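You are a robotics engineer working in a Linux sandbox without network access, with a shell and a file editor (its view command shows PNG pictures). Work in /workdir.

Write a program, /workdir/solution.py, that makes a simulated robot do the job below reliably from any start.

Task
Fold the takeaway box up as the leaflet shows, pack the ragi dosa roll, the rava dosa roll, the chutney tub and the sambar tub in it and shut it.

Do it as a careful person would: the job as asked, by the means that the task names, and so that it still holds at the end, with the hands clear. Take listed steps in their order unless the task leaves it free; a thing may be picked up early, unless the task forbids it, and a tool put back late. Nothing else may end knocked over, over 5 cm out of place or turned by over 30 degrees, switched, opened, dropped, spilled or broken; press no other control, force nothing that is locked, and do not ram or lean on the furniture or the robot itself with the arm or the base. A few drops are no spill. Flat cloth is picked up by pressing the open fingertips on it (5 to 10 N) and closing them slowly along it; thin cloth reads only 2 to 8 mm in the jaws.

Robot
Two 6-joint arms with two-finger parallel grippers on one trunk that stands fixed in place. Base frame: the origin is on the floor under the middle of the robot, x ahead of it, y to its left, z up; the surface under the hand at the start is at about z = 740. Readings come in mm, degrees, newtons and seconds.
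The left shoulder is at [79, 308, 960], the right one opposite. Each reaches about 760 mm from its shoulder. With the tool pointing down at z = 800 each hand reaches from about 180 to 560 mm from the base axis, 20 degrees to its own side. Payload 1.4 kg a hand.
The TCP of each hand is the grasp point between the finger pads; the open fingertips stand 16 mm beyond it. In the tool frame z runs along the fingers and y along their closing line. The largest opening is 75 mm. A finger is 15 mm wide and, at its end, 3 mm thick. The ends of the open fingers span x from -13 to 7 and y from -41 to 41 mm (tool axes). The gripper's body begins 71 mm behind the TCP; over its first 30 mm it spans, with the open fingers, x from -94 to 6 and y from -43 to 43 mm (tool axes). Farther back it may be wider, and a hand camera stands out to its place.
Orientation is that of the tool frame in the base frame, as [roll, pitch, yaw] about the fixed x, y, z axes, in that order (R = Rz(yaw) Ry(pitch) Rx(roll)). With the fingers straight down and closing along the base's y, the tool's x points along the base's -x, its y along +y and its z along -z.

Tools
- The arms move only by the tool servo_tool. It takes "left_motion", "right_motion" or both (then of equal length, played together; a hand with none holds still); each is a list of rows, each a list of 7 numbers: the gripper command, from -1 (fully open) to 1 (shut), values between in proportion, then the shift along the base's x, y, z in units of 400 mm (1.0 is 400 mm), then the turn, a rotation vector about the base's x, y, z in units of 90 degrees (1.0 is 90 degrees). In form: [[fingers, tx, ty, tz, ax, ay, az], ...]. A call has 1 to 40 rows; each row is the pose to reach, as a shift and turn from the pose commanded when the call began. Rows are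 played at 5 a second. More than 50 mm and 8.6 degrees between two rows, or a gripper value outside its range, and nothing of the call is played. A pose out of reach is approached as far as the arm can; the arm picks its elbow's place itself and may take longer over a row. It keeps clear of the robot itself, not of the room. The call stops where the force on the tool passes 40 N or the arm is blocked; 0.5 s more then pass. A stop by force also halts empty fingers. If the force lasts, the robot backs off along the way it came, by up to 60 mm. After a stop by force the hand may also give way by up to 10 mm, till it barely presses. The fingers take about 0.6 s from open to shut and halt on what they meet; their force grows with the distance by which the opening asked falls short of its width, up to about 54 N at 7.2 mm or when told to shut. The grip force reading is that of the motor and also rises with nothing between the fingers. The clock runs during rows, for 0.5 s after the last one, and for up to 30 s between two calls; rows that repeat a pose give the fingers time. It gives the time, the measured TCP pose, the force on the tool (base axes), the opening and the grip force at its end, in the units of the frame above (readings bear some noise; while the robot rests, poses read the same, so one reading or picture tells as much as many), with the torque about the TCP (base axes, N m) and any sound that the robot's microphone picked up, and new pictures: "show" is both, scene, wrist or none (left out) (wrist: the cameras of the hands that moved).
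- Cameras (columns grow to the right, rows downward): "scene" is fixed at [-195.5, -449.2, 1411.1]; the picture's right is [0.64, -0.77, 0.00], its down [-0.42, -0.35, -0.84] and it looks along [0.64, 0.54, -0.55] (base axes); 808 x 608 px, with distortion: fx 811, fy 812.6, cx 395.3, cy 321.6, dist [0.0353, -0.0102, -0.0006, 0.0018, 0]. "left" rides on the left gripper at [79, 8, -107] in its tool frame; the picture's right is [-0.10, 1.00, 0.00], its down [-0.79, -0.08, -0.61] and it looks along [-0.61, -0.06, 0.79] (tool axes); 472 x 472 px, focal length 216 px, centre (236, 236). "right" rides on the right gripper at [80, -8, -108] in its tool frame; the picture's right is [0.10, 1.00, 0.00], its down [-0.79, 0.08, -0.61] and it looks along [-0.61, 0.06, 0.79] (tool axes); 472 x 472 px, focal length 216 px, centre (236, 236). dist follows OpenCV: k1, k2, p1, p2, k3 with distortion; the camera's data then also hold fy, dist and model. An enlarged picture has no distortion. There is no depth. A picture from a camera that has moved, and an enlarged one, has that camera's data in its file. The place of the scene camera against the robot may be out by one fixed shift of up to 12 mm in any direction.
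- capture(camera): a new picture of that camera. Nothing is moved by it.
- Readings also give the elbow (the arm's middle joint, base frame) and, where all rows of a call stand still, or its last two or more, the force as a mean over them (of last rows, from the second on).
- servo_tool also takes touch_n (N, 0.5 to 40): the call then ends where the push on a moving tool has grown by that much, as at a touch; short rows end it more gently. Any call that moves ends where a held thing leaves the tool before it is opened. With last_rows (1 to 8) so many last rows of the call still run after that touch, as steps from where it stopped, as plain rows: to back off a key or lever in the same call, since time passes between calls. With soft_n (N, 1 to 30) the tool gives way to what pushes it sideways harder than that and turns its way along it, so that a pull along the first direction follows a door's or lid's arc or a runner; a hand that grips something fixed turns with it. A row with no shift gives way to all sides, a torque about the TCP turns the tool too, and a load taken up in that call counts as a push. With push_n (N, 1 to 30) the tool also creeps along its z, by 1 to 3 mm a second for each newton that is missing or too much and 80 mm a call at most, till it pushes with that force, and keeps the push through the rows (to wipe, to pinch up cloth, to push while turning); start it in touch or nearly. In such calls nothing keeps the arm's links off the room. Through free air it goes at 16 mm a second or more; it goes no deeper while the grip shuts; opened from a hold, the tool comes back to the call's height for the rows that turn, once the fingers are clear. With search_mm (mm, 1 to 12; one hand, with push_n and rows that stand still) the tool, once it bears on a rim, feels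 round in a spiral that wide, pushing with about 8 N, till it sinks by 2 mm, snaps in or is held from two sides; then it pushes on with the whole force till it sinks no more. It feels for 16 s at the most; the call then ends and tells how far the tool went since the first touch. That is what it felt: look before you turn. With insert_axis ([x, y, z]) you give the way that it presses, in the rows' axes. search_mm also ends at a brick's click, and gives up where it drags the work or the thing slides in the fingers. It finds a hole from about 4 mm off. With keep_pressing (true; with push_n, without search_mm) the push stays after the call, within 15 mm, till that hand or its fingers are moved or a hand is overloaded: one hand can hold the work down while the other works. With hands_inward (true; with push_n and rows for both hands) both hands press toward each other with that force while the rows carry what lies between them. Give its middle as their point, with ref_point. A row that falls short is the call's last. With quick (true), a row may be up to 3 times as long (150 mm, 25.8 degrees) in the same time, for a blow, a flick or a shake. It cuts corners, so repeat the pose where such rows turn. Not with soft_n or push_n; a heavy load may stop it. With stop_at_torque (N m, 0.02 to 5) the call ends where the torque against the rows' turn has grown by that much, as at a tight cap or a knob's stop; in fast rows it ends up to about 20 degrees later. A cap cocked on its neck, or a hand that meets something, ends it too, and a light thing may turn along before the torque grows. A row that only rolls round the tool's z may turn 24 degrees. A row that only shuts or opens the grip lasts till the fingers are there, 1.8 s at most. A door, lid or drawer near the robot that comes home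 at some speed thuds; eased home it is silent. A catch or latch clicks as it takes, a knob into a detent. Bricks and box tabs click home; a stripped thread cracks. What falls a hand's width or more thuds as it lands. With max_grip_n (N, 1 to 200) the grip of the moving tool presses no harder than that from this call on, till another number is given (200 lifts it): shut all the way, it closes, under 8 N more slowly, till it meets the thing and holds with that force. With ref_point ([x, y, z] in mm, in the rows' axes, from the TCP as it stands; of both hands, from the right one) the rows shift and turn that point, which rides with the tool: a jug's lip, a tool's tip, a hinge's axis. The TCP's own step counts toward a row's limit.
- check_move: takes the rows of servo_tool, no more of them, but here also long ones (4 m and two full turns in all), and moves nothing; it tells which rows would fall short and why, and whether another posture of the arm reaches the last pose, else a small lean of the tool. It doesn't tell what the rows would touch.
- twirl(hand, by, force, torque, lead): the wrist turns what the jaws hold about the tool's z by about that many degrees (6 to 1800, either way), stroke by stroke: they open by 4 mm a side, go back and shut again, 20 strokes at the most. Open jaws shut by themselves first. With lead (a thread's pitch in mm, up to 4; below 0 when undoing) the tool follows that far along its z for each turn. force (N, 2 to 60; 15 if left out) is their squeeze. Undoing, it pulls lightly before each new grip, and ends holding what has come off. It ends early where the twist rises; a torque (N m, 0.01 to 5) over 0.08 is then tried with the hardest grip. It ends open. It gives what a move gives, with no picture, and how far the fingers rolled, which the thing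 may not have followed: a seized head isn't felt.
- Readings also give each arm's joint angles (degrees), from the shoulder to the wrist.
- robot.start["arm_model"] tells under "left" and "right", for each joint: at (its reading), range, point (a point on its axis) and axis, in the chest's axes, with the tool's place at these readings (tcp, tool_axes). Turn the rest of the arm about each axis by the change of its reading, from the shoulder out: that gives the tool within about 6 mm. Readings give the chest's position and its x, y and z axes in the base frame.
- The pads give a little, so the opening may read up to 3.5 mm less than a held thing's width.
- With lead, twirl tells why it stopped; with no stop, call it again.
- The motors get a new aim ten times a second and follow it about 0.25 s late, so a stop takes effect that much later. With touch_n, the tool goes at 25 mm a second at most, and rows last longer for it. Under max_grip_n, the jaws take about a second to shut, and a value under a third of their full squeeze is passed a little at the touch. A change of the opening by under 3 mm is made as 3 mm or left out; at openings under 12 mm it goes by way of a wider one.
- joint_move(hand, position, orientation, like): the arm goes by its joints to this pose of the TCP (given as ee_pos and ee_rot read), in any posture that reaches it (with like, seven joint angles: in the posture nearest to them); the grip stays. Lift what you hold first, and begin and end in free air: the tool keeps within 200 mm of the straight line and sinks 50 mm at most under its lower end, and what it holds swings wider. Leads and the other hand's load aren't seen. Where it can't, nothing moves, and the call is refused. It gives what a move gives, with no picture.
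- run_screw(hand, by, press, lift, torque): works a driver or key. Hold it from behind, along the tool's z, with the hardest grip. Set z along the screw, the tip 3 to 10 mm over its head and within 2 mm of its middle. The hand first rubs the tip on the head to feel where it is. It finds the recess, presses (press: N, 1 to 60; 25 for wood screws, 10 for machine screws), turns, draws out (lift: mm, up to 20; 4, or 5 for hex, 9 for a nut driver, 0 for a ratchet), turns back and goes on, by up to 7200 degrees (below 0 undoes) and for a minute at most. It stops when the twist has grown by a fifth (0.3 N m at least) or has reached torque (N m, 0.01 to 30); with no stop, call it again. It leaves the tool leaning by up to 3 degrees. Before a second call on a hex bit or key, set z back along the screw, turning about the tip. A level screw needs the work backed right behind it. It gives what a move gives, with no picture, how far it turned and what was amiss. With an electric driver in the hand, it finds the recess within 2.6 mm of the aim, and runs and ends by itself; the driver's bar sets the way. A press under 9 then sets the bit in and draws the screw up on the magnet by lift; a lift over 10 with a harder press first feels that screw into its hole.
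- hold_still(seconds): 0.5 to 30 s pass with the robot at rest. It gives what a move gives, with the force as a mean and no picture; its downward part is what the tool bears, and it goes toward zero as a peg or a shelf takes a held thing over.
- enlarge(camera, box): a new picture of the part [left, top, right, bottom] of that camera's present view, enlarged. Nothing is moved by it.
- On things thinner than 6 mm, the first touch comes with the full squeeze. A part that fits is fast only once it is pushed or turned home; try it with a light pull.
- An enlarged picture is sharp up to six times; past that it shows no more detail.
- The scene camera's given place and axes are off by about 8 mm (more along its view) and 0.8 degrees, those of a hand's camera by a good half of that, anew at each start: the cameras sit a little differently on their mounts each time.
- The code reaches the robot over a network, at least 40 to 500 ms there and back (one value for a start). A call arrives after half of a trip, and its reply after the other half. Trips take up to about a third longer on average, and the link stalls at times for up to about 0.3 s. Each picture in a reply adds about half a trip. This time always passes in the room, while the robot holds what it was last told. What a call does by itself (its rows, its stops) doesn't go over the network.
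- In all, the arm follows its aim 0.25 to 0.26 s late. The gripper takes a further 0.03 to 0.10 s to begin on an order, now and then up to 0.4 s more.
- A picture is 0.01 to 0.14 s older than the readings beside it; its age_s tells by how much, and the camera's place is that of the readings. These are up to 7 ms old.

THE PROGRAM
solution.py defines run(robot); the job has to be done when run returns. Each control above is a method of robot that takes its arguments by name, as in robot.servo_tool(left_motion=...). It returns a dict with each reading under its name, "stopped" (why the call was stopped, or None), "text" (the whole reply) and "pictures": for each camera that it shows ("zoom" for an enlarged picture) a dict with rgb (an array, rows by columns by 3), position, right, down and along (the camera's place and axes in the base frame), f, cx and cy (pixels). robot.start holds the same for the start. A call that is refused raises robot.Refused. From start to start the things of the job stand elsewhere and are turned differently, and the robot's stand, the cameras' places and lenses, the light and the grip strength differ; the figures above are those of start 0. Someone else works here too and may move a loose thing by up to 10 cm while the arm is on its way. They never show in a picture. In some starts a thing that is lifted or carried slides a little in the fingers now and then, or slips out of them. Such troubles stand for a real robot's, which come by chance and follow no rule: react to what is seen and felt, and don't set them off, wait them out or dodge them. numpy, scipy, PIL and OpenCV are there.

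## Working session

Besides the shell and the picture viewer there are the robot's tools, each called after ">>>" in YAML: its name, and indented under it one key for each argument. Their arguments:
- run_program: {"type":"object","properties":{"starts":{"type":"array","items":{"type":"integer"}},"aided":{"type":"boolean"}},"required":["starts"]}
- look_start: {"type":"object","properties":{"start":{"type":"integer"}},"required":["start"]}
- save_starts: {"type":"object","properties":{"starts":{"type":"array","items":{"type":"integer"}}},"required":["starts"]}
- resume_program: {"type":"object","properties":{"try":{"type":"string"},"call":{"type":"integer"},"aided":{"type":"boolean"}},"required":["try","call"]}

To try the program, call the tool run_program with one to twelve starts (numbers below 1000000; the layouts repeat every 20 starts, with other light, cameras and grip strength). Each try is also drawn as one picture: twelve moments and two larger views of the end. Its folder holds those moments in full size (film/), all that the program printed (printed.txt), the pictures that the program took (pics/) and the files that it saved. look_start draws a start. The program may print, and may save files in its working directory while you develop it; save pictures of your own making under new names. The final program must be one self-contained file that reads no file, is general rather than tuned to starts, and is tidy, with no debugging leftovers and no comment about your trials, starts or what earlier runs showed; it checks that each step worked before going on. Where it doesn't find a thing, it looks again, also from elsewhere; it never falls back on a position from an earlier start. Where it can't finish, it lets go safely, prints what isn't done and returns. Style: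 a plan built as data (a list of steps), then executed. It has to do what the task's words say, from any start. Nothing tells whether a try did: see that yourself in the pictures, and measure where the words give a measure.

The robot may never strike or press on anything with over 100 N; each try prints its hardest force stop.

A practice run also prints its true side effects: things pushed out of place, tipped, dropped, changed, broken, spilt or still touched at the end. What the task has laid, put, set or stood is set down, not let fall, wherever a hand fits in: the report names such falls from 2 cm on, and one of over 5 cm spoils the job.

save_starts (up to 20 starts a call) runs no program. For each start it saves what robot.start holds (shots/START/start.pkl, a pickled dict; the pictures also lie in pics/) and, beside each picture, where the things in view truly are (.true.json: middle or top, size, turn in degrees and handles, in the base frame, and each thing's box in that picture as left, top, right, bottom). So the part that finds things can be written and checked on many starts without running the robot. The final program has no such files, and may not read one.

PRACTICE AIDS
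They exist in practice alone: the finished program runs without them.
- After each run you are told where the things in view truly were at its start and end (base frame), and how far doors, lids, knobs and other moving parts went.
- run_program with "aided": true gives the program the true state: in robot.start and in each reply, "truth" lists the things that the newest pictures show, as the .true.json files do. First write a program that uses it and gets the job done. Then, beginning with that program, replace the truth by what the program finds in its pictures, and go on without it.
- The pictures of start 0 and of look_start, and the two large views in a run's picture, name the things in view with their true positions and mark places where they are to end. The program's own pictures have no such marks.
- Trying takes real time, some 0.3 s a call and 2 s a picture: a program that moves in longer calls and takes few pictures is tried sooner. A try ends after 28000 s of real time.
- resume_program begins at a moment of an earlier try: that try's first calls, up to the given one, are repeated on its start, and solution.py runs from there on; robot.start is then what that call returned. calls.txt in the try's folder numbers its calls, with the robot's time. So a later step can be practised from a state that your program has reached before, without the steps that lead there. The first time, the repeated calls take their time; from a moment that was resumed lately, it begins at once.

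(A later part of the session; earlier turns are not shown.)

```bash
cd /workdir; sed -n 400,780p s/f_ops.py
```

```text
    loose = [BACK_CREASES]

    def __init__(self, cell, box, name):
        self.cell, self.margin = cell, -100.0
        tree = cell.tree()
        rows = [*self.APPROACH, *(self.raising(*state) for state in self.RAISING), *map(self.closing, self.CLOSING)]
        motion = [self.tilted(box, angle) for angle in (0, self.TILT / 2, self.TILT)]
        for hand, u, camera in itertools.product(HANDS, (0, -25, 25), (1, -1)):
            lane = Lane(cell, hand, box.at(u, END_V), -box.V, camera)
            work, margin = lane.judge([(*row, 0, 3, 0) for row in rows], tree)
            margin = min(margin, 30 - abs(u) / 4)
            if margin <= max(self.margin, 0):
                continue
            grip = WallGrip(cell, box, [OTHER[hand]], [("front wall", u)], motion, work[:len(rows) - 3])
            if min(margin, grip.margin) > self.margin:
                self.margin, self.lane, self.grip, self.u = min(margin, grip.margin), lane, grip, u

    @staticmethod
    def tilted(box, angle):
        spin, pivot = turn(box.U, angle), box.at(0, -END_V)
        return spin, pivot - spin @ pivot

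    def raising(self, tilt, rise, lean):
        return (2 * END_V * (1 - cos(tilt)) - self.REACH * cos(rise) - 4, 2 * END_V * sin(tilt) + self.REACH * sin(rise), lean)

    @staticmethod
    def closing(state):
        angle, along, lean = state
        return along * sin(angle) - 2, 56 + along * cos(angle), lean

    def run(self):
        cell, arms, lane, grip = self.cell, self.cell.arms, self.lane, self.grip
        grip.take()
        box = cell.box
        lane.crease, lane.inward = box.at(self.u, END_V), -box.V
        cell.travel(lane.hand, *lane.pose(*self.APPROACH[0], 0), 0)

        def holder(tilt, push=0 * UP, at=None):
            spin, shift = self.tilted(box, tilt)
            return pushing(grip.hand, spin @ grip.tip + shift, spin @ grip.R, push, at)

        def push(x, z, lean, tilt, rise, newtons):
            force = newtons * mix(UP, lane.inward, rise)
            arms.move({lane.hand: [pushing(lane.hand, *lane.pose(x, z, lean, 0), force)],
                       grip.hand: [holder(tilt, -force, lane.point(x, z))]}, step=20)
            trace(lane, -1)

        arms.go(grip.hand, *(holder(tilt) for tilt in np.linspace(0, self.TILT, 9)), step=20)
        lane.stroke([(*row, 0, 0, 0) for row in self.APPROACH[1:]], step=30)
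        for i, (tilt, rise, lean) in enumerate(self.RAISING):
            push(*self.raising(tilt, rise, lean), tilt, rise, min(2 * i, 4))
        for state in self.CLOSING[:2]:
            push(*self.closing(state), 0, 90 + state[0], 3)
        arms.go(grip.hand, (grip.tip, grip.R))
        arms.go(grip.hand, (None, None, 44), rest=2)
        away = grip.tip + UP * 42
        arms.go(grip.hand, (away - box.V * 12,), (away - box.V * 70,), step=15)
        for state in self.CLOSING[2:]:
            lane.put(*self.closing(state), 0, (1, -3), step=15)
        lane.stroke([(*self.closing(state), 0, 0, -3) for state in self.CLOSING[-2:1:-1]], step=25)
        arms.go(grip.hand, (away - box.V * 12, None, 70), (grip.tip - box.V * 12,), (grip.tip - box.V * 4, None, 0), step=20, rest=3)
        lane.stroke([(x, z, 50, 0, 0, 0) for x, z in ((60, 150), (20, 170), (-30, 175), (-90, 175), (-130, 190))], step=30)
        grip.let_go()
        cell.box = box.folded({"back wall": 43, "lid": 35})


# ----------------------------------------------------------------- packing

PLACES = {"ragi dosa roll": (55, 4), "rava dosa roll": (10, 4), "chutney tub": (-46, 40), "sambar tub": (-46, -33)}


def misplacement(cell, name):
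    """How far a thing is from its place in the box, where it leaves room for the rest, the wings and the flap."""
    if name not in cell.packed:
        return 1000.0
    du, dv, yaw = np.subtract(cell.packed[name], (*PLACES[name], 0))
    return max(abs(du) + 70 * abs(sin(yaw)) * ("roll" in name), 0.7 * abs(dv))


class Pack:
    """Take a roll or a tub and set it down at its place in the box; a roll is to lie along v."""
    loose = ()

    def __init__(self, cell, box, name):
        self.cell, self.name, self.margin, best = cell, name, -100.0, -1e9
        contents = cell.contents(box)
        thing = self.thing = contents.pop(name, None) or cell.things[name]
        self.roll = "roll" in name
        self.opening, self.squeeze = (44 if name in cell.packed else 50, 4.5) if self.roll else (72, 9)
        across = thing.yaw + (np.array([0, 180]) if self.roll else np.arange(0, 360, 20))
        placed = box.yaw + (np.array([0, 180]) if self.roll else np.arange(0, 360, 30))
        leans, cants = (0, 12, -12, 24, -24, 36, -36, 46, -46), (0, 12, -12) if self.roll else (0,)
        across, placed, lean, cant = np.array(list(itertools.product(across, placed, leans, cants))).T

        def axes(closing):
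            along = heading(closing + 90)
            return aim(mix(mix(-UP, heading(closing), cant), along, lean), along)

        R0, R1 = axes(across), axes(placed)
        height = np.maximum(overhang(R0) + 3 + 25 * np.abs(sin(cant)), 7)
        offset = times(height, UP) + times(8 * np.tan(np.radians(np.abs(lean))), R0[..., 2] * [1, 1, 0])
        pick = thing.foot + offset
        put = box.at(*PLACES[name], CARD + 1) + np.einsum("nij,nkj,nk->ni", R1, R0, offset)
        tree = cKDTree(np.vstack([cell.clutter(name, "platter"), box.points(without=("base",))]
                                 + [other.points for other in contents.values()]))
        for hand in HANDS:
            margin = np.full(len(R0), 40.0)
            for tips, R, width in ((pick, R0, self.opening), (self.stand_off(pick, R0), R0, self.opening),
                                   (pick + UP * 40, R0, self.opening),
                                   *((put + UP * lift, R1, thing.size[0] + 6) for lift in (0, 35, 70))):
                balls, room = body(hand, tips, R, width)
                floor = (balls[:, :, 2] - RADII)[:, BEHIND > 25].min(axis=1) - cell.level
                margin = np.minimum.reduce([margin, room + 12, 3 * clearance(balls, tree) + 12, 3 * floor])
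            score = np.minimum(margin, 24) - 0.15 * np.abs(lean) - 0.4 * np.abs(cant)
            i = np.argmax(score)
            if score[i] > best:
                best, self.margin, self.hand = score[i], margin[i], hand
                self.pick, self.put = (pick[i], R0[i]), (put[i], R1[i])

    @staticmethod
    def stand_off(tip, R):
        return tip + 30 * (UP - R[..., 2])

    def take(self):
        cell, arms, hand, name, (tip, R) = self.cell, self.cell.arms, self.hand, self.name, self.pick
        cell.travel(hand, self.stand_off(tip, R), R, self.opening)
        seen = self.thing
        for height in (32, 0):
            before = seen
            cell.things.pop(name, None), cell.packed.pop(name, None)
            seen = cell.spot(name, [cell.look(hand)], 0.4) and {**cell.things, **cell.contents()}[name]
            askew = seen and self.roll * wrap(2 * (seen.yaw - before.yaw)) / 2
            if not seen or norm(seen.foot - before.foot) > 10 + height / 2 or abs(askew) > 12:
                raise Trouble(f"the {name} is not where it was")
            tip, R = seen.foot + turn(UP, askew) @ (tip - before.foot), turn(UP, askew) @ R
            arms.go(hand, (tip + height * (UP - R[:, 2] / 4), R), step=12, rest=1)
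        arms.go(hand, (None, None, 0), rest=8, max_grip_n=self.squeeze)
        note("  held", arms.width(hand), arms.reading[hand + "_finger_force"], quiet=True)
        cell.things.pop(name, None), cell.packed.pop(name, None)
        self.pick, self.load = (tip, R), (seen.points[::3] - tip) @ R
        if not self.holding():
            raise Trouble(f"the {name} is not in the jaws")

    def holding(self):
        return abs(self.cell.arms.width(self.hand) - self.thing.size[0] + 2) < 9

    def set_down(self, tip, R):
        arms, hand = self.cell.arms, self.hand
        with contextlib.suppress(Trouble):
            arms.go(hand, (tip + UP * 12, R), step=15, carrying=True)
            arms.go(hand, (tip,), step=5, rest=1, carrying=True)
        note("  at", arms.width(hand), arms.force(hand, tip), quiet=True)
        arms.go(hand, (None, None, max(arms.width(hand), self.thing.size[0] - 5) + 9), rest=4, max_grip_n=200)
        arms.go(hand, (tip + UP * 70,), step=15)

    def carry(self, tip, R):
        cell = self.cell
        cell.arms.travel(self.hand, tip + UP * 70, R, 0, cell.tree(cell.box), cell.level, self.load)
        if not self.holding():
            raise Trouble(f"the {self.name} slipped out of the jaws")

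    def run(self):
        cell, arms, hand, box, (tip, R) = self.cell, self.cell.arms, self.hand, self.cell.box, self.put
        note("pack", self.name, hand, self.margin, self.pick[1][:, 2], quiet=True)
        self.take()
        try:
            arms.go(hand, (self.pick[0] + UP * 40,), step=12, carrying=True)
            self.carry(tip, R)
            cell.confirm(hand, held=tip + UP * 70 + self.load @ R.T)
        except Trouble:
            cell.lost = arms.pose(hand)[0] * [1, 1, 0] + UP * TABLE
            if self.holding():
                self.carry(*self.pick)
                self.set_down(*self.pick)
            raise
        shift, spin = box.change_to(cell.box)
        self.set_down(spin @ tip + shift, spin @ R)


# ---------------------------------------------------------------- shutting

def lid_turn(box):
    return box.angles["back wall"] + box.angles["lid"]


class Clamp:
    """An open hand astride an edge of the lid: one finger on the lid, the other's pad against what hangs from it."""
    AXES = fan((20, 30, 40, 50, 60, 70), range(0, 360, 15), range(0, 360, 10))[0] * [[1], [-1], [-1]]

    def __init__(self, hand, point, away, way, depths, shares):
        """way: (box, tree, gap, above) all along the work; shares: how much the hand may turn along with the lid."""
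        self.hand, self.point, self.away = hand, np.array([*point, 0.0]), np.array([*away, 0.0])
        bearing = [state for state, _, gap, _ in way if gap < 0]
        self.middle, self.margin, best = (lid_turn(bearing[0]) + lid_turn(bearing[-1])) / 2, -100.0, (-1e9, None)
        for self.width, self.share in itertools.product((52, 63, 74), shares):
            self.R = self.AXES
            for state in bearing[0], bearing[-1]:
                R, span = self.axes(state)
                depth = (span + self.pad_end(R, -self.away) - self.pad_end(R, UP))[:, 2] - CARD / 2
                self.R = self.R[(depths[0] < depth) & (span[:, 2] < depths[1]) & (span @ self.away > 0.7 * self.width)
                                & (R[..., 2] @ self.away < -0.25) & (R[:, 2, 2] > 0.25)]
            margin, swept = np.full(len(self.R), 40.0), []
            for state, tree, gap, above in way if len(self.R) else ():
                balls, room = body(hand, *self.pose(state, gap, above), self.width)
                margin = np.minimum.reduce([margin, room + 4, 3 * clearance(balls, tree, True) + 18])
                swept.append(balls)
            aside = swept and swept[-2][:, -10:-3, 1].mean(axis=1) * np.sign(SHOULDER[hand][1])
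            for i in np.argsort(-np.minimum(margin, 24) - 0.03 * np.array(aside))[:1]:
                score = min(margin[i], 24) + 0.03 * aside[i]
                if score > best[0]:
                    best = score, (self.R[i], self.width, self.share, margin[i], np.array(swept)[:, i])
        if best[1]:
            self.R, self.width, self.share, self.margin, self.balls = best[1]

    @staticmethod
    def pad_end(R, way):
        """From the middle of a pad's edge to the end of it that lies foremost in a direction."""
        return times(10 * np.tanh(8 * R[..., 0] @ way) - 3, R[..., 0])

    def axes(self, state):
        """The tool's axes, and the line from the finger on the lid to the other, in the lid's frame."""
        R = turn([1, 0, 0], (self.share - 1) * (lid_turn(state) - self.middle)) @ self.R
        return R, times(self.width * np.sign(R[..., 1] @ self.away), R[..., 1])

    def pose(self, state, gap, above=0):
        """The pose with one finger so high over the lid and the other so far outside the crease."""
        (R, span), (shift, axes) = self.axes(state), state.frame("lid")
        tip = self.point + gap * self.away - self.pad_end(R, -self.away) - span / 2
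        tip[..., 2] = span[..., 2] / 2 - self.pad_end(R, UP)[..., 2] - CARD / 2 - above
        return shift + tip @ axes.T, axes @ R

    def row(self, state, gap, above=0, push=0):
        return (*pushing(self.hand, *self.pose(state, gap, above), state.frame("lid")[1] @ self.away * -push), self.width)

    def swung(self, swing, state, gap, above=0):
        """A row turned by a rotation vector about the finger on the lid."""
        (tip, R), axes = self.pose(state, gap, above), state.frame("lid")[1]
        spin, half = Rotation.from_rotvec(swing, degrees=True).as_matrix(), axes @ self.axes(state)[1] / 2
        return tip - half + spin @ half + self.pad_end(R, axes[:, 2]) - self.pad_end(spin @ R, axes[:, 2]), spin @ R, self.width

    def short(self, arms, state, gap):
        """How far the hand stays outside a pose, and how far back along its fingers."""
        tip, R = self.pose(state, gap)
        miss = arms.pose(self.hand)[0] - tip
        return miss @ state.frame("lid")[1] @ self.away, -miss @ R[:, 2]


class Lower:
    """Lower the lid with both hands holding the wings in, till the wings are between the sides."""
    SINKING = [(76, 43), (83, 46), (88, 51), (90, 58), (90, 66)]
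    SLIDE = 14.0  # how far the lid draws the box along
    SWINGS = np.array(list(itertools.product(range(-40, 41, 10), repeat=3)))
    loose = LID_CREASES

    def __init__(self, cell, box, name):
        self.cell, self.clamps = cell, []
        rising, sinking = self.states(box)
        way = [(rising[-1], 34, 24), (rising[-1], 24, 0), (sinking[0], -7, 0), (sinking[2], -7, 0), (sinking[-1], -7, 0),
               (sinking[-1], 30, 30)]
        way = [(state, cell.tree(state), gap, above) for state, gap, above in way]
        for hand in HANDS:
            side = int(np.sign(box.U[1] * SHOULDER[hand][1])) or 1
            self.clamps.append(Clamp(hand, (side * WING_U, LID_V + 124), (side, 0), way, (23, 40), (0, 0.35)))
            self.margin = min(clamp.margin for clamp in self.clamps)
            if self.margin <= 0:
                return
        _, margin, self.swing, self.first = max((self.lifting(clamp, rising) for clamp in self.clamps), key=lambda way: way[0])
        self.margin = min(self.margin, margin, max(Shut(cell, sinking[-1], name).margin, 0) + 6,
                          *(arm_gap(self.clamps[0].balls[i], self.clamps[1].balls[i]) + 14 for i in (-4, -3, -2)))

    def lifting(self, clamp, rising):
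        """How a hand had best be turned at first to reach behind the lid, which leans away: score, margin, turn, clamp."""
        margin = np.full(len(self.SWINGS), 40.0)
        for share, state, gap, above in [(1, rising[0], 34, 24), *zip((1, 0.75, 0.5), rising, [24] * 3, [8] * 3)]:
            balls, room = body(clamp.hand, *clamp.swung(share * self.SWINGS, state, gap, above))
            margin = np.minimum.reduce([margin, room + 4, 3 * clearance(balls, self.cell.tree(state)) + 18])
        score = np.minimum(margin, 20) - 0.15 * norm(self.SWINGS)
        return score.max(), margin[np.argmax(score)], self.SWINGS[np.argmax(score)], clamp

    def states(self, box):
        """The box on the lid's way up to where the wings are squeezed in, and on its way down from there."""
        first = np.array([box.angles["back wall"], box.angles["lid"]])
        lid = np.clip(first[1] + 9, 40, 50)
        rising = [box.folded({"back wall": a, "lid": b}) for a, b in np.linspace(first, (max(108 - lid, first[0]), lid), 5)]
        inside = rising[-1].folded({f"{side} lid wing": 100 for side in SIDES.values()})
        return rising, [inside] + [inside.moved(*(box.origin - k * self.SLIDE * box.V)[:2], box.yaw).folded({"back wall": a, "lid": b})
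                                   for k, (a, b) in zip(np.linspace(0, 1, len(self.SINKING)), self.SINKING)]

    def run(self):
        cell, arms, first = self.cell, self.cell.arms, self.first
        second = next(clamp for clamp in self.clamps if clamp is not first)
        note("lower", self.margin, first.hand, self.swing, *[(c.hand, c.width, c.share, c.R.round(2).T.tolist()) for c in self.clamps], quiet=True)
        cell.travel(first.hand, *first.swung(self.swing, cell.box, 34, 24))
        cell.confirm(first.hand, "back wall", "lid")
        rising = self.states(cell.box)[0]
        arms.go(first.hand, first.swung(self.swing, cell.box, 34, 20), first.swung(self.swing, cell.box, 24, 10),
                *(first.swung(self.swing * (1 - i / 4), state, 24) for i, state in enumerate(rising)), step=15)
        cell.box = rising[-1]
        cell.travel(second.hand, *second.row(cell.box, 34, 24))
        cell.confirm(second.hand)
        sinking = self.states(rising[0].moved(*cell.box.place))[1]
        arms.go(second.hand, second.row(cell.box, 24, 8), step=15)
        arms.move({c.hand: [c.row(sinking[0], 20)] for c in self.clamps}, step=7)
        arms.move({c.hand: [c.row(sinking[0], -7, 0, 7)] for c in self.clamps}, rest=1)  # briskly, or the pads creep off
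        for state in sinking:
            arms.move({c.hand: [c.row(state, -7, 0, 7)] for c in self.clamps}, step=10, rest=1)
            note("down", true_angles(), TRUTH.get("takeaway box", {}).get("centre"), state.place, *[np.array(c.short(arms, state, -7)) for c in self.clamps], quiet=True)
            if min(c.short(arms, state, -7)[1] for c in self.clamps) > 6:
                break
        arms.move({c.hand: [c.row(state, 8), c.row(state, 22, 12), c.row(state, 30, 30)] for c in self.clamps}, step=10)
        cell.box = state.folded({"back wall": 87, "lid": 60, "left lid wing": 89, "right lid wing": 89})


class Shut:
    """One hand stands behind the box while the other tucks the flap in and presses the lid home."""
    loose = LID_CREASES

    def __init__(self, cell, box, name):
        self.cell, self.margin = cell, -100.0
        way = [(box, 30, 30), (self.state(box, 69, box.angles["lid flap"]), 28, 0), (self.state(box, 69), -12, 0),
               (self.state(box, 81), -12, 0), (self.state(box, 81), 10, 40)]
        way = [(state, cell.tree(state), gap, above) for state, gap, above in way]
        for u, hand in itertools.product((0, -30, 30), HANDS):
            clamp = Clamp(hand, (u, FLAP_V), (0, 1), way, (20, 28), (1,))
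            if clamp.margin > max(self.margin, 0):
                hold = Hold(cell, box, OTHER[hand], [(u, END_V + CARD)], clamp.balls, 12, facing=-box.V)
                if min(clamp.margin, hold.margin) > self.margin:
                    self.margin, self.clamp, self.hold = min(clamp.margin, hold.margin), clamp, hold
            if self.margin >= GOOD:
                break

    @staticmethod
    def state(box, lid, flap=110):
        return box.folded({"back wall": 90, "lid": lid, "lid flap": flap})

    def tuck(self):
        """Bend the flap in and lower it behind the front wall; where it lands on the wall, bend it farther."""
        arms, clamp, box = self.cell.arms, self.clamp, self.cell.box
        start, high = self.state(box, max(lid_turn(box) - 89, 69)), self.state(box, 69)
        arms.go(clamp.hand, clamp.row(box, 28, 12), clamp.row(start, 28), step=10, rest=1)
        for gap, push in ((-11, 7), (-15, 10), (-19, 13)):
            arms.go(clamp.hand, clamp.row(start, gap / 2, 0, push / 2), clamp.row(high, gap, 0, push), step=6, rest=2)
            for start in [self.state(box, lid) for lid in (73, 77, 79, 81)]:
                note("in", true_angles(), TRUTH.get("takeaway box", {}).get("centre"), np.array(clamp.short(arms, start, gap)), quiet=True)
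                arms.go(clamp.hand, clamp.row(start, gap, 0, push), step=6, rest=1)
                if clamp.short(arms, start, gap)[1] > 5:
                    break
            else:
                note("in", true_angles(), TRUTH.get("takeaway box", {}).get("centre"), np.array(clamp.short(arms, start, gap)), quiet=True)
                return arms.go(clamp.hand, clamp.row(start, 0), clamp.row(start, 10, 6), clamp.row(start, 10, 30), step=8)
        raise Trouble("the flap does not go in")

    def run(self):
        cell, arms, clamp, hand = self.cell, self.cell.arms, self.clamp, self.clamp.hand
        note("shut", self.margin, hand, clamp.point, clamp.width, clamp.R.round(2).T.tolist(), self.hold.R[:, 2].round(2).tolist(), quiet=True)
        self.hold.down()
        cell.travel(hand, *clamp.row(cell.box, 30, 30))
        cell.confirm(hand, "back wall", "lid", "lid flap")
        if lid_turn(cell.box) < 171 or cell.box.angles["lid flap"] < 67:
            self.tuck()
        R = clamp.pose(self.state(cell.box, 81), 0)[1]
        cell.box = self.state(cell.box, 90, 90)
        spot = cell.box.on("lid", (clamp.point[0], FLAP_V - 35)) + UP * (CARD / 2 + overhang(R))
        arms.go(hand, (spot + UP * 45, R, 0), rest=3)
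        note("off", true_angles(), TRUTH.get("takeaway box", {}).get("centre"), quiet=True)
        arms.go(hand, (spot + UP * 8,), pushing(hand, spot, R, -5 * UP), step=6, rest=2)
        note("home", true_angles(), TRUTH.get("takeaway box", {}).get("centre"), arms.pose(hand)[0] - spot, quiet=True)
        arms.go(hand, (spot + UP * 5, R), (spot + UP * 60,), step=12)
        self.hold.off()
        note("free", true_angles(), TRUTH.get("takeaway box", {}).get("centre"), quiet=True)
```

```bash
cd /workdir; cat s/g_plan.py s/c_arms.py s/z_dev.py; cat s/b_box.py
```

```text
# ---------------------------------------------------------------- the plan

# A step works on its parts, in the order that suits the hands, till each one's progress has reached the aim.
# If that fails in so many tries, the least will do. place: where the box had best stand, front wall to the left.
Step = collections.namedtuple("Step", "what work parts progress aim least tries place")


def angle(cell, name):
    return cell.box.angles[name]


def front_rolled(cell, name):
    rolled = min(cell.box.angles[crease] + 15 * (crease != "front wall") for crease in FRONT_CREASES)
    return rolled if cell.arms.clicks >= 2 else min(rolled, 82)


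def lid_lowered(cell, name):
    angles = cell.box.angles
    allowance = 10 * (lid_turn(cell.box) > 143)  # so far down, a wing is hard to see, and splayed wide unless it is inside
    return min(angles["back wall"] + 8, angles["lid"] + 36, *(angles[name] + allowance for name in panels("wing")))


def lid_shut(cell, name):
    total = lid_turn(cell.box)
    allowance = np.clip(6 * (total - 171), 20, 45)  # the lower the lid, the flatter what is left outside has to lie
    return min(total - 90, *(cell.box.angles[name] + allowance for name in ("lid flap", *panels("wing"))))


def packed(cell, name):
    return -misplacement(cell, name)


def panels(ending):
    return [name for name in NAMES if name.endswith(ending)]


PLAN = [
    Step("stand the side walls up", SideFold, panels("side"), angle, 84, 78, 6, (390, 40, 170)),
    Step("fold the four ears in", ear_fold, panels("ear"), angle, 82, 76, 4, (390, 40, 180)),
    Step("roll the front wall over the ears", FrontFold, ["front wall"], front_rolled, 84, 80, 3, (390, 40, 180)),
    Step("raise the back wall and the lid", BackFold, ["back wall"], angle, 32, 24, 3, (390, 100, 180)),
    Step("fold the lid's wings", wing_fold, panels("wing"), angle, 62, 52, 3, (365, 0, 270)),
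    Step("fold the lid's flap", flap_fold, ["lid flap"], angle, 60, 50, 3, (365, 0, 270)),
    *(Step(f"pack the {name}", Pack, [name], packed, -11, -22, 5, (365, 0, 270)) for name in PLACES),
    Step("lower the lid, wings inside", Lower, ["lid"], lid_lowered, 83, 80, 4, (385, 0, 268)),
    Step("shut the lid, flap inside", Shut, ["lid"], lid_shut, 87, 84, 5, None),
]


def carry_out(cell, step):
    tries = dict.fromkeys(step.parts, step.tries)
    BARRED.update({hand: [] for hand in HANDS})
    while todo := [part for part in step.parts if tries[part] and step.progress(cell, part) < step.aim]:
        def best_work(box):
            return max(((step.work(cell, box, part), part) for part in todo), key=lambda pair: pair[0].margin)

        work, part, former = None, todo[0], cell.box
        note_state(cell, step.what)
        try:
            work, part = arrange(cell, best_work, step.place)
            cell.retries = step.tries - tries[part]
            work.run()
            cell.park()
        except Trouble as trouble:
            print(f"{part}: {trouble}")
            cell.retreat()
        tries[part] -= 1
        cell.survey(work.loose if work else (), former)
        if part in PLACES and part not in {**cell.things, **cell.packed}:
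            cell.seek(part, [cell.box.origin] + [cell.lost] * (cell.lost is not None))
        note(f"{cell.arms.reading['t']:.0f}s", AB(part), f"{step.progress(cell, part):.0f}", *([f"({TRUTH[part]['now']:.0f})"] if "now" in TRUTH.get(part, {}) else []), same_line=True)
    if min(step.progress(cell, part) for part in step.parts) < step.least:
        raise Trouble("it did not come out as it should")


def run(robot):
    cell, steps = Cell(robot), list(PLAN)
    try:
        for offset in (0, 60, -50):
            try:
                cell.explore(offset)
                break
            except Trouble as trouble:
                print(f"looking round: {trouble}")
                cell.retreat()
        else:
            raise Trouble("the things of the job were not found")
        cell.mirrored = abs(wrap(cell.box.yaw)) < 90
        while steps:
            carry_out(cell, steps[0])
            steps.pop(0)
        print("The box is folded, packed and shut.")
    except Trouble as trouble:
        cell.retreat()
        print(f"Stopped, as {trouble}. Not done: " + "; ".join(step.what for step in steps))

# ------------------------------------------------------------------ motion

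ROW_MM, ROW_DEGREES, ROWS_A_CALL = 44.0, 7.5, 22
PARKED = {hand: (np.array([290.0, 400 * s, 900]), aim(-UP, heading(180))) for hand, s in zip(HANDS, (1, -1))}


class Trouble(Exception):
    """A step did not go as planned."""


def angle_between(R0, R1):
    return np.degrees(np.arccos(np.clip((np.sum(R0 * R1, axis=(-1, -2)) - 1) / 2, -1, 1)))


class Arms:
    """Moves the hands and tells where they are and what they feel."""

    def __init__(self, robot):
        self.robot, self.reading = robot, robot.start
        self.command = {hand: self.joints(hand) for hand in HANDS}
        self.bias = {hand: np.zeros(3) for hand in HANDS}  # what a hand's camera last saw of its place's error
        self.jaws = {hand: self.width(hand) for hand in HANDS}
        self.clicks = 0

    def joints(self, hand):
        R = Rotation.from_euler("xyz", self.reading[hand + "_ee_rot"], degrees=True).as_matrix()
        return inverse(hand, self.reading[hand + "_ee_pos"] + R @ TIP, R, true=False)[0]

    def sent(self, hand):
        tip, R = forward(hand, self.command[hand])[:2]
        return tip + self.bias[hand], R

    def width(self, hand):
        return float(np.clip(self.reading[hand + "_width"], 0, OPEN))

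    def pose(self, hand):
        q = self.joints(hand)
        tip, R = forward(hand, q - FLEX * (self.command[hand] - q))[:2]
        return tip + self.bias[hand], R

    def force(self, hand, at):
        """The force with which a hand pushes at a point, from how far its joints lag."""
        q, weight = self.joints(hand), np.array([1, 1, 1, 5, 5, 5])
        torque = (self.command[hand] - q) * STIFFNESS
        return np.linalg.lstsq(levers(hand, q, at) * weight[:, None], torque * weight, rcond=None)[0]

    def balls(self, hand):
        return body(hand, *self.sent(hand), self.jaws[hand])[0]

    def move(self, paths, step=ROW_MM, rest=0, carrying=False, **options):
        """Play each hand's list of (tip, axes, opening) together; what is left out stays as it is."""
        rows = {hand: [] for hand in paths}
        last = {hand: (*self.sent(hand), self.jaws[hand]) for hand in paths}
        for i in range(max(map(len, paths.values()))):
            goals = {hand: tuple(old if new is None else new for old, new in
                                 itertools.zip_longest(last[hand], path[min(i, len(path) - 1)]))
                     for hand, path in paths.items()}
            count = int(max(max(norm(goals[hand][0] - last[hand][0]) / step,
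                                angle_between(goals[hand][1], last[hand][1]) / ROW_DEGREES) for hand in paths)) + 1
            for hand, (tip, R, width) in goals.items():
                tip0, R0, _ = last[hand]
                swing = Rotation.from_matrix(R @ R0.T).as_rotvec()
                rows[hand] += [(tip0 + (tip - tip0) * k, Rotation.from_rotvec(swing * k).as_matrix() @ R0, width)
                               for k in np.arange(1, count + 1) / count]
            last = goals
        rows = {hand: way + way[-1:] * rest for hand, way in rows.items()}
        for first in range(0, len(next(iter(rows.values()))), ROWS_A_CALL):
            self.play({hand: way[first:first + ROWS_A_CALL] for hand, way in rows.items()}, step, carrying, options)

    def play(self, rows, step, carrying, options):
        motions, postures = {}, {}
        for hand, way in rows.items():
            tips, R, widths = map(np.array, zip(*way))
            q = np.vstack([self.command[hand], inverse(hand, tips - self.bias[hand], R)[0]])
            tips, R = forward(hand, q, true=False)[:2]
            shifts, turns = tips - tips[0] - (R - R[0]) @ TIP, Rotation.from_matrix(R @ R[0].T).as_rotvec()
            motions[hand + "_motion"] = np.c_[1 - 2 * widths / OPEN, shifts[1:] / 400, turns[1:] / (np.pi / 2)].tolist()
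            postures[hand] = q
        try:
            self.reading = self.robot.servo_tool(**motions, **options)
        except self.robot.Refused as refusal:
            raise Trouble(f"a move was refused: {refusal}")
        self.clicks += str(self.reading.get("heard")).count("click")
        stopped = self.reading["stopped"]
        short = re.findall(r"(left|right) hand out of reach\D*(\d+)", self.reading["text"])
        for hand, row in short:
            BARRED[hand].append(postures[hand][int(row)])
        for hand, way in rows.items():
            self.command[hand] = self.joints(hand) if stopped or hand in dict(short) else postures[hand][-1]
            self.jaws[hand] = way[-1][2]
        if stopped and "left the tool" in stopped and not carrying:
            row = int(re.search(r"row (\d+)", stopped).group(1))
            self.move({hand: way[min(row, len(way)) - 1:] for hand, way in rows.items()}, step, 0, carrying, **options)
        elif stopped or short:
            raise Trouble(stopped or f"the {short[0][0]} hand fell short")

    def go(self, hand, *path, **options):
        self.move({hand: path}, **options)

    def travel(self, hand, tip, R, width, tree, level, load=None):
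        """Go through free air, round whatever is in the way; load: points on a held thing, in the tool's axes."""
        carrying = load is not None
        if not carrying:
            self.command[hand] = self.joints(hand)
        self.bias[hand] = np.zeros(3)
        wide = max(width, self.width(hand))
        other = self.balls(OTHER[hand])

        def room(q):
            tips, axes = forward(hand, q)[:2]
            balls, margin = body(hand, tips, axes, wide)
            free = np.minimum(clearance(balls, tree), (balls[..., 2] - RADII).min(axis=-1) - level)
            if carrying:
                held = tips[:, None] + load @ np.swapaxes(axes, 1, 2)
                free = np.minimum(free, np.minimum(tree.query(held)[0] - 4, held[..., 2] - level).min(axis=-1))
            return np.stack([margin * 4, arm_gap(balls, other) * 2, free], axis=-1)

        def line(stops, count):
            return np.concatenate([np.linspace(a, b, count) for a, b in zip(stops, stops[1:])])

        start, goal = self.command[hand], inverse(hand, tip, R)[0]
        needed = np.minimum(room(np.array([start, goal])).min(axis=0) - 2, 15)
        random = np.random.default_rng(0)
        routes = [[start, goal]]
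        for spread_ in (0.1, 0.2, 0.35, 0.6):
            for shares in [(0.5,), (0.25,), (0.75,), (0.2, 0.8)] * 15:
                detour = random.normal(0, spread_, 6) + spread_ * np.array([0, -0.7, -0.4, 0, 0, 0])
                routes.append([start, *(start + (goal - start) * k + detour for k in shares), goal])
        route = next((r for r in routes if (room(line(r, 25)) >= needed).all()), None)
        if route is None:
            raise Trouble(f"the {hand} hand has no free way")
        tips, axes = forward(hand, line(route, 150))[:2]
        rows = np.cumsum(np.maximum(norm(np.diff(tips, axis=0)) / ROW_MM,
                                    angle_between(axes[1:], axes[:-1]) / ROW_DEGREES)) * 1.15
        picks = np.searchsorted(rows, np.arange(1, rows[-1]))
        self.go(hand, *((tips[i], axes[i], width) for i in picks), (tip, R, width), carrying=carrying)

# development aids (not part of the final program)
import pickle
np.set_printoptions(precision=1, suppress=True, linewidth=200)
TRUTH, FRESH, SHOTS, LOG, DETAIL, CELLS = {}, set(), [], [], [], []
AB = lambda n: "".join(w[0] for w in n.split())


def absorb(reply):
    if "truth" in reply:
        FRESH.clear()
    for t in reply.get("truth", []):
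        n = t["name"].replace("takeaway box ", ""); TRUTH[n] = t; FRESH.add(n)


def note(*words, quiet=False, same_line=False):
    f = lambda w: f"{w:.0f}" if isinstance(w, float) and abs(w) > 1 else {AB(k): round(v) for k, v in w.items()} if isinstance(w, dict) else w
    line = " ".join(str(f(w)) for w in words)
    DETAIL.append(f"[{len(LOG) + len(SHOTS)} t={CELLS[-1].arms.reading['t']:.0f}] " + line)
    if not quiet:
        print(line, end=" | " if same_line else "\n")


def true_angles():
    return " ".join(f"{AB(n)}={t['now']:.0f}" for n, t in sorted(TRUTH.items()) if n in FRESH and "now" in t and abs(t["now"]) > 1.6)


def note_box(tag, cell, views, box=None):
    box, b = box or cell.box, TRUTH.get("takeaway box")
    miss = np.r_[box.origin[:2] - b["centre"][:2], wrap(box.yaw - b["yaw"])] if b else ""
    parts = [f"{AB(n)}={a:.0f}" + (f"({TRUTH[n]['now']:.0f})" if n in FRESH and abs(TRUTH[n]["now"] - a) > 3 else "")
             for n, a in box.angles.items() if n != "base" and (abs(a) > 3 or n in FRESH and abs(TRUTH[n]["now"]) > 3)]
    note(tag, box.place.round(), miss, [round(float(fits(box, v)), 2) for v in views], *([views[0].error] if tag == "confirm" else []), *parts, quiet=True)
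    SHOTS[-1]["fit"] = (box.place, box.angles)


def trace(lane, finger):
    note("   lane %.0f,%.0f F%.0f,%.0f" % (*lane.where(finger), *lane.felt(finger)), true_angles(), quiet=True)


_play, _picture, _init = Arms.play, Cell.picture, Cell.__init__
def _logged(self, rows, *a):
    reading = self.reading
    try:
        return _play(self, rows, *a)
    finally:
        absorb(self.reading)
        LOG.append((rows, {k: v for k, v in self.reading.items() if k not in ("pictures", "text")}))
def _shot(cell, hand):
    out = _picture(cell, hand)
    SHOTS.append(dict(n=len(LOG) + len(SHOTS), args=({k: v for k, v in out[0].items() if k != "rgb"}, *out[1:]), lens=dict(cell.cameras), known=dict(TRUTH), fresh=set(FRESH), zeros={h: z.copy() for h, z in ZEROS.items()},
                      box=cell.box and (cell.box.place, cell.box.angles), packed=dict(cell.packed)))
    return out
class Spy:
    def __init__(self, robot): self.robot = robot
    def __getattr__(self, name): return getattr(self.robot, name)
    def capture(self, **k):
        reply = self.robot.capture(**k); absorb(reply); return reply
def _made(cell, robot):
    _init(cell, Spy(robot)); CELLS.append(cell); absorb(robot.start)
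Arms.play, Cell.picture, Cell.__init__ = _logged, _shot, _made


def state(cell):
    return dict(box=cell.box and (cell.box.place, cell.box.angles), things={n: (*t.foot[:2], t.yaw, t.foot[2]) for n, t in cell.things.items()}, packed=dict(cell.packed),
                fixtures=cell.fixtures, table_edge=cell.table_edge, mirrored=cell.mirrored, cameras=dict(cell.cameras), zeros={h: z.copy() for h, z in ZEROS.items()})
def restore(cell, s):
    cell.box = Box(*s["box"][0], TABLE, s["box"][1]); cell.things = {n: Thing(n, *t) for n, t in s["things"].items()}
    cell.packed, cell.fixtures, cell.table_edge, cell.cameras = dict(s["packed"]), s["fixtures"], s["table_edge"], s["cameras"]
    cell.mirrored = s["mirrored"]
    for h in HANDS: ZEROS[h][:] = s["zeros"][h]
STATES = []
def note_state(cell, tag):
    STATES.append((len(LOG) + len(SHOTS), tag, state(cell)))


_run = run
def run(robot):
    try:
        _run(robot)
    finally:
        pickle.dump(LOG, open("log.pkl", "wb")); pickle.dump(SHOTS, open("shots.pkl", "wb")); pickle.dump(STATES, open("states.pkl", "wb"))
        open("detail.txt", "w").write("\n".join(DETAIL) + "\n")

# ----------------------------------------------------------------- the box

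# In the box's frame u runs across and v toward the lid, from the middle of the base.
CARD = 3.0
SIDE_U, END_V, EAR_V, WALL = 91.6, 96.5, 93.2, 53.1
LID_V, FLAP_V, WING_U = 149.6, 332.8, 87.0


def panel_table():
    """name: (parent, point on the crease, direction away from the crease, outline), all as it lies flat."""
    def strip(u0, v0, u1, v1):
        return [(-u0, v0), (u0, v0), (u1, v1), (-u1, v1)]

    table = {
        "base": (None, (0, 0), (0, 1), strip(SIDE_U, -END_V, SIDE_U, END_V)),
        "front wall": ("base", (0, -END_V), (0, -1), strip(93.5, -END_V, 93.5, -149.7)),
        "wall top": ("front wall", (0, -149.7), (0, -1), strip(89.5, -149.7, 89.5, -156.3)),
        "inner wall": ("wall top", (0, -156.3), (0, -1), strip(89.5, -156.3, 86.5, -207.5)),
        "back wall": ("base", (0, END_V), (0, 1), strip(92, END_V, 92, LID_V)),
        "lid": ("back wall", (0, LID_V), (0, 1), strip(WING_U, LID_V, WING_U, FLAP_V)),
        "lid flap": ("lid", (0, FLAP_V), (0, 1), strip(82, FLAP_V, 70, 377)),
    }
    for s, side in SIDES.items():
        table[f"{side} side"] = ("base", (s * SIDE_U, 0), (s, 0),
                                 [(s * SIDE_U, -94), (s * 144.8, -94), (s * 144.8, 94), (s * SIDE_U, 94)])
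        wing = [(WING_U, 155), (110, 167), (125, 184), (133, 204), (133, 307), (WING_U, 325)]
        table[f"{side} lid wing"] = ("lid", (s * WING_U, 0), (s, 0), [(s * u, v) for u, v in wing])
        for t, end in ENDS.items():
            ear = [(95, EAR_V), (143, EAR_V), (143, 133), (133, 153), (95, 153)]
            table[f"{side} {end} ear"] = (f"{side} side", (0, t * EAR_V), (0, t), [(s * u, t * v) for u, v in ear])
    return table


SIDES, ENDS = {1: "right", -1: "left"}, {-1: "front", 1: "back"}
PANELS = panel_table()
NAMES = list(PANELS)
PARENTS = [NAMES.index(parent or "base") for parent, _, _, _ in PANELS.values()]
CREASES = np.array([(*crease, 0.0) for _, crease, _, _ in PANELS.values()])
CREASE_LINES = np.array([(away[1], -away[0], 0.0) for _, _, away, _ in PANELS.values()])


def signs(name):
    """On which side of the base a panel hangs, along u and along v."""
    return np.sign(np.mean(PANELS[name][3], axis=0)).astype(int).tolist()


def spread(outline, step=10):
    """Points all over a convex outline."""
    outline = np.array(outline, np.float32)
    rim = [np.linspace(a, b, int(norm(b - a) / step) + 1, endpoint=False)
           for a, b in zip(outline, np.roll(outline, -1, axis=0))]
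    grid = itertools.product(*(np.arange(lo + step, hi, step) for lo, hi in zip(outline.min(0), outline.max(0))))
    inside = [p for p in grid if cv2.pointPolygonTest(outline, (float(p[0]), float(p[1])), False) > 0]
    return np.vstack(rim + [np.reshape(inside, (-1, 2))])


PANEL_POINTS = {name: spread(panel[3]) for name, panel in PANELS.items()}


class Box:
    """Where the box stands and how far each panel is folded."""

    def __init__(self, x, y, yaw, level, angles=None):
        self.origin, self.yaw, self.place = np.array([x, y, level], float), yaw, np.array([x, y, yaw], float)
        self.U, self.V = heading(yaw), heading(yaw + 90)
        self.angles, self.cache = {**dict.fromkeys(PANELS, 0.0), **(angles or {})}, None

    def moved(self, x, y, yaw):
        return Box(x, y, yaw, self.origin[2], self.angles)

    def folded(self, angles):
        return Box(*self.origin[:2], self.yaw, self.origin[2], {**self.angles, **angles})

    def at(self, u, v, z=0.0):
        return self.origin + times(u, self.U) + times(v, self.V) + times(z, UP)

    def frames(self):
        """For each panel, the shift and axes that take its flat (u, v, 0) into the room."""
        if self.cache is None:
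            bends = turn(CREASE_LINES, [self.angles[name] for name in NAMES])
            shifts, axes = [self.origin + UP * CARD / 2], [np.column_stack([self.U, self.V, UP])]
            for parent, crease, bend in zip(PARENTS[1:], CREASES[1:], bends[1:]):
                axes.append(axes[parent] @ bend)
                shifts.append(shifts[parent] + (axes[parent] - axes[-1]) @ crease)
            self.cache = np.array(shifts), np.array(axes)
        return self.cache

    def frame(self, name):
        return [part[NAMES.index(name)] for part in self.frames()]

    def on(self, name, flat):
        shift, axes = self.frame(name)
        return shift + np.asarray(flat, float) @ axes[:, :2].T

    def points(self, without=()):
        return np.vstack([self.on(name, PANEL_POINTS[name]) for name in PANELS if name not in without])

    def change_to(self, other):
        """Shift and turn that take points on this box to the same points on the other."""
        spin = turn(UP, other.yaw - self.yaw)
        return other.origin - spin @ self.origin, spin
```

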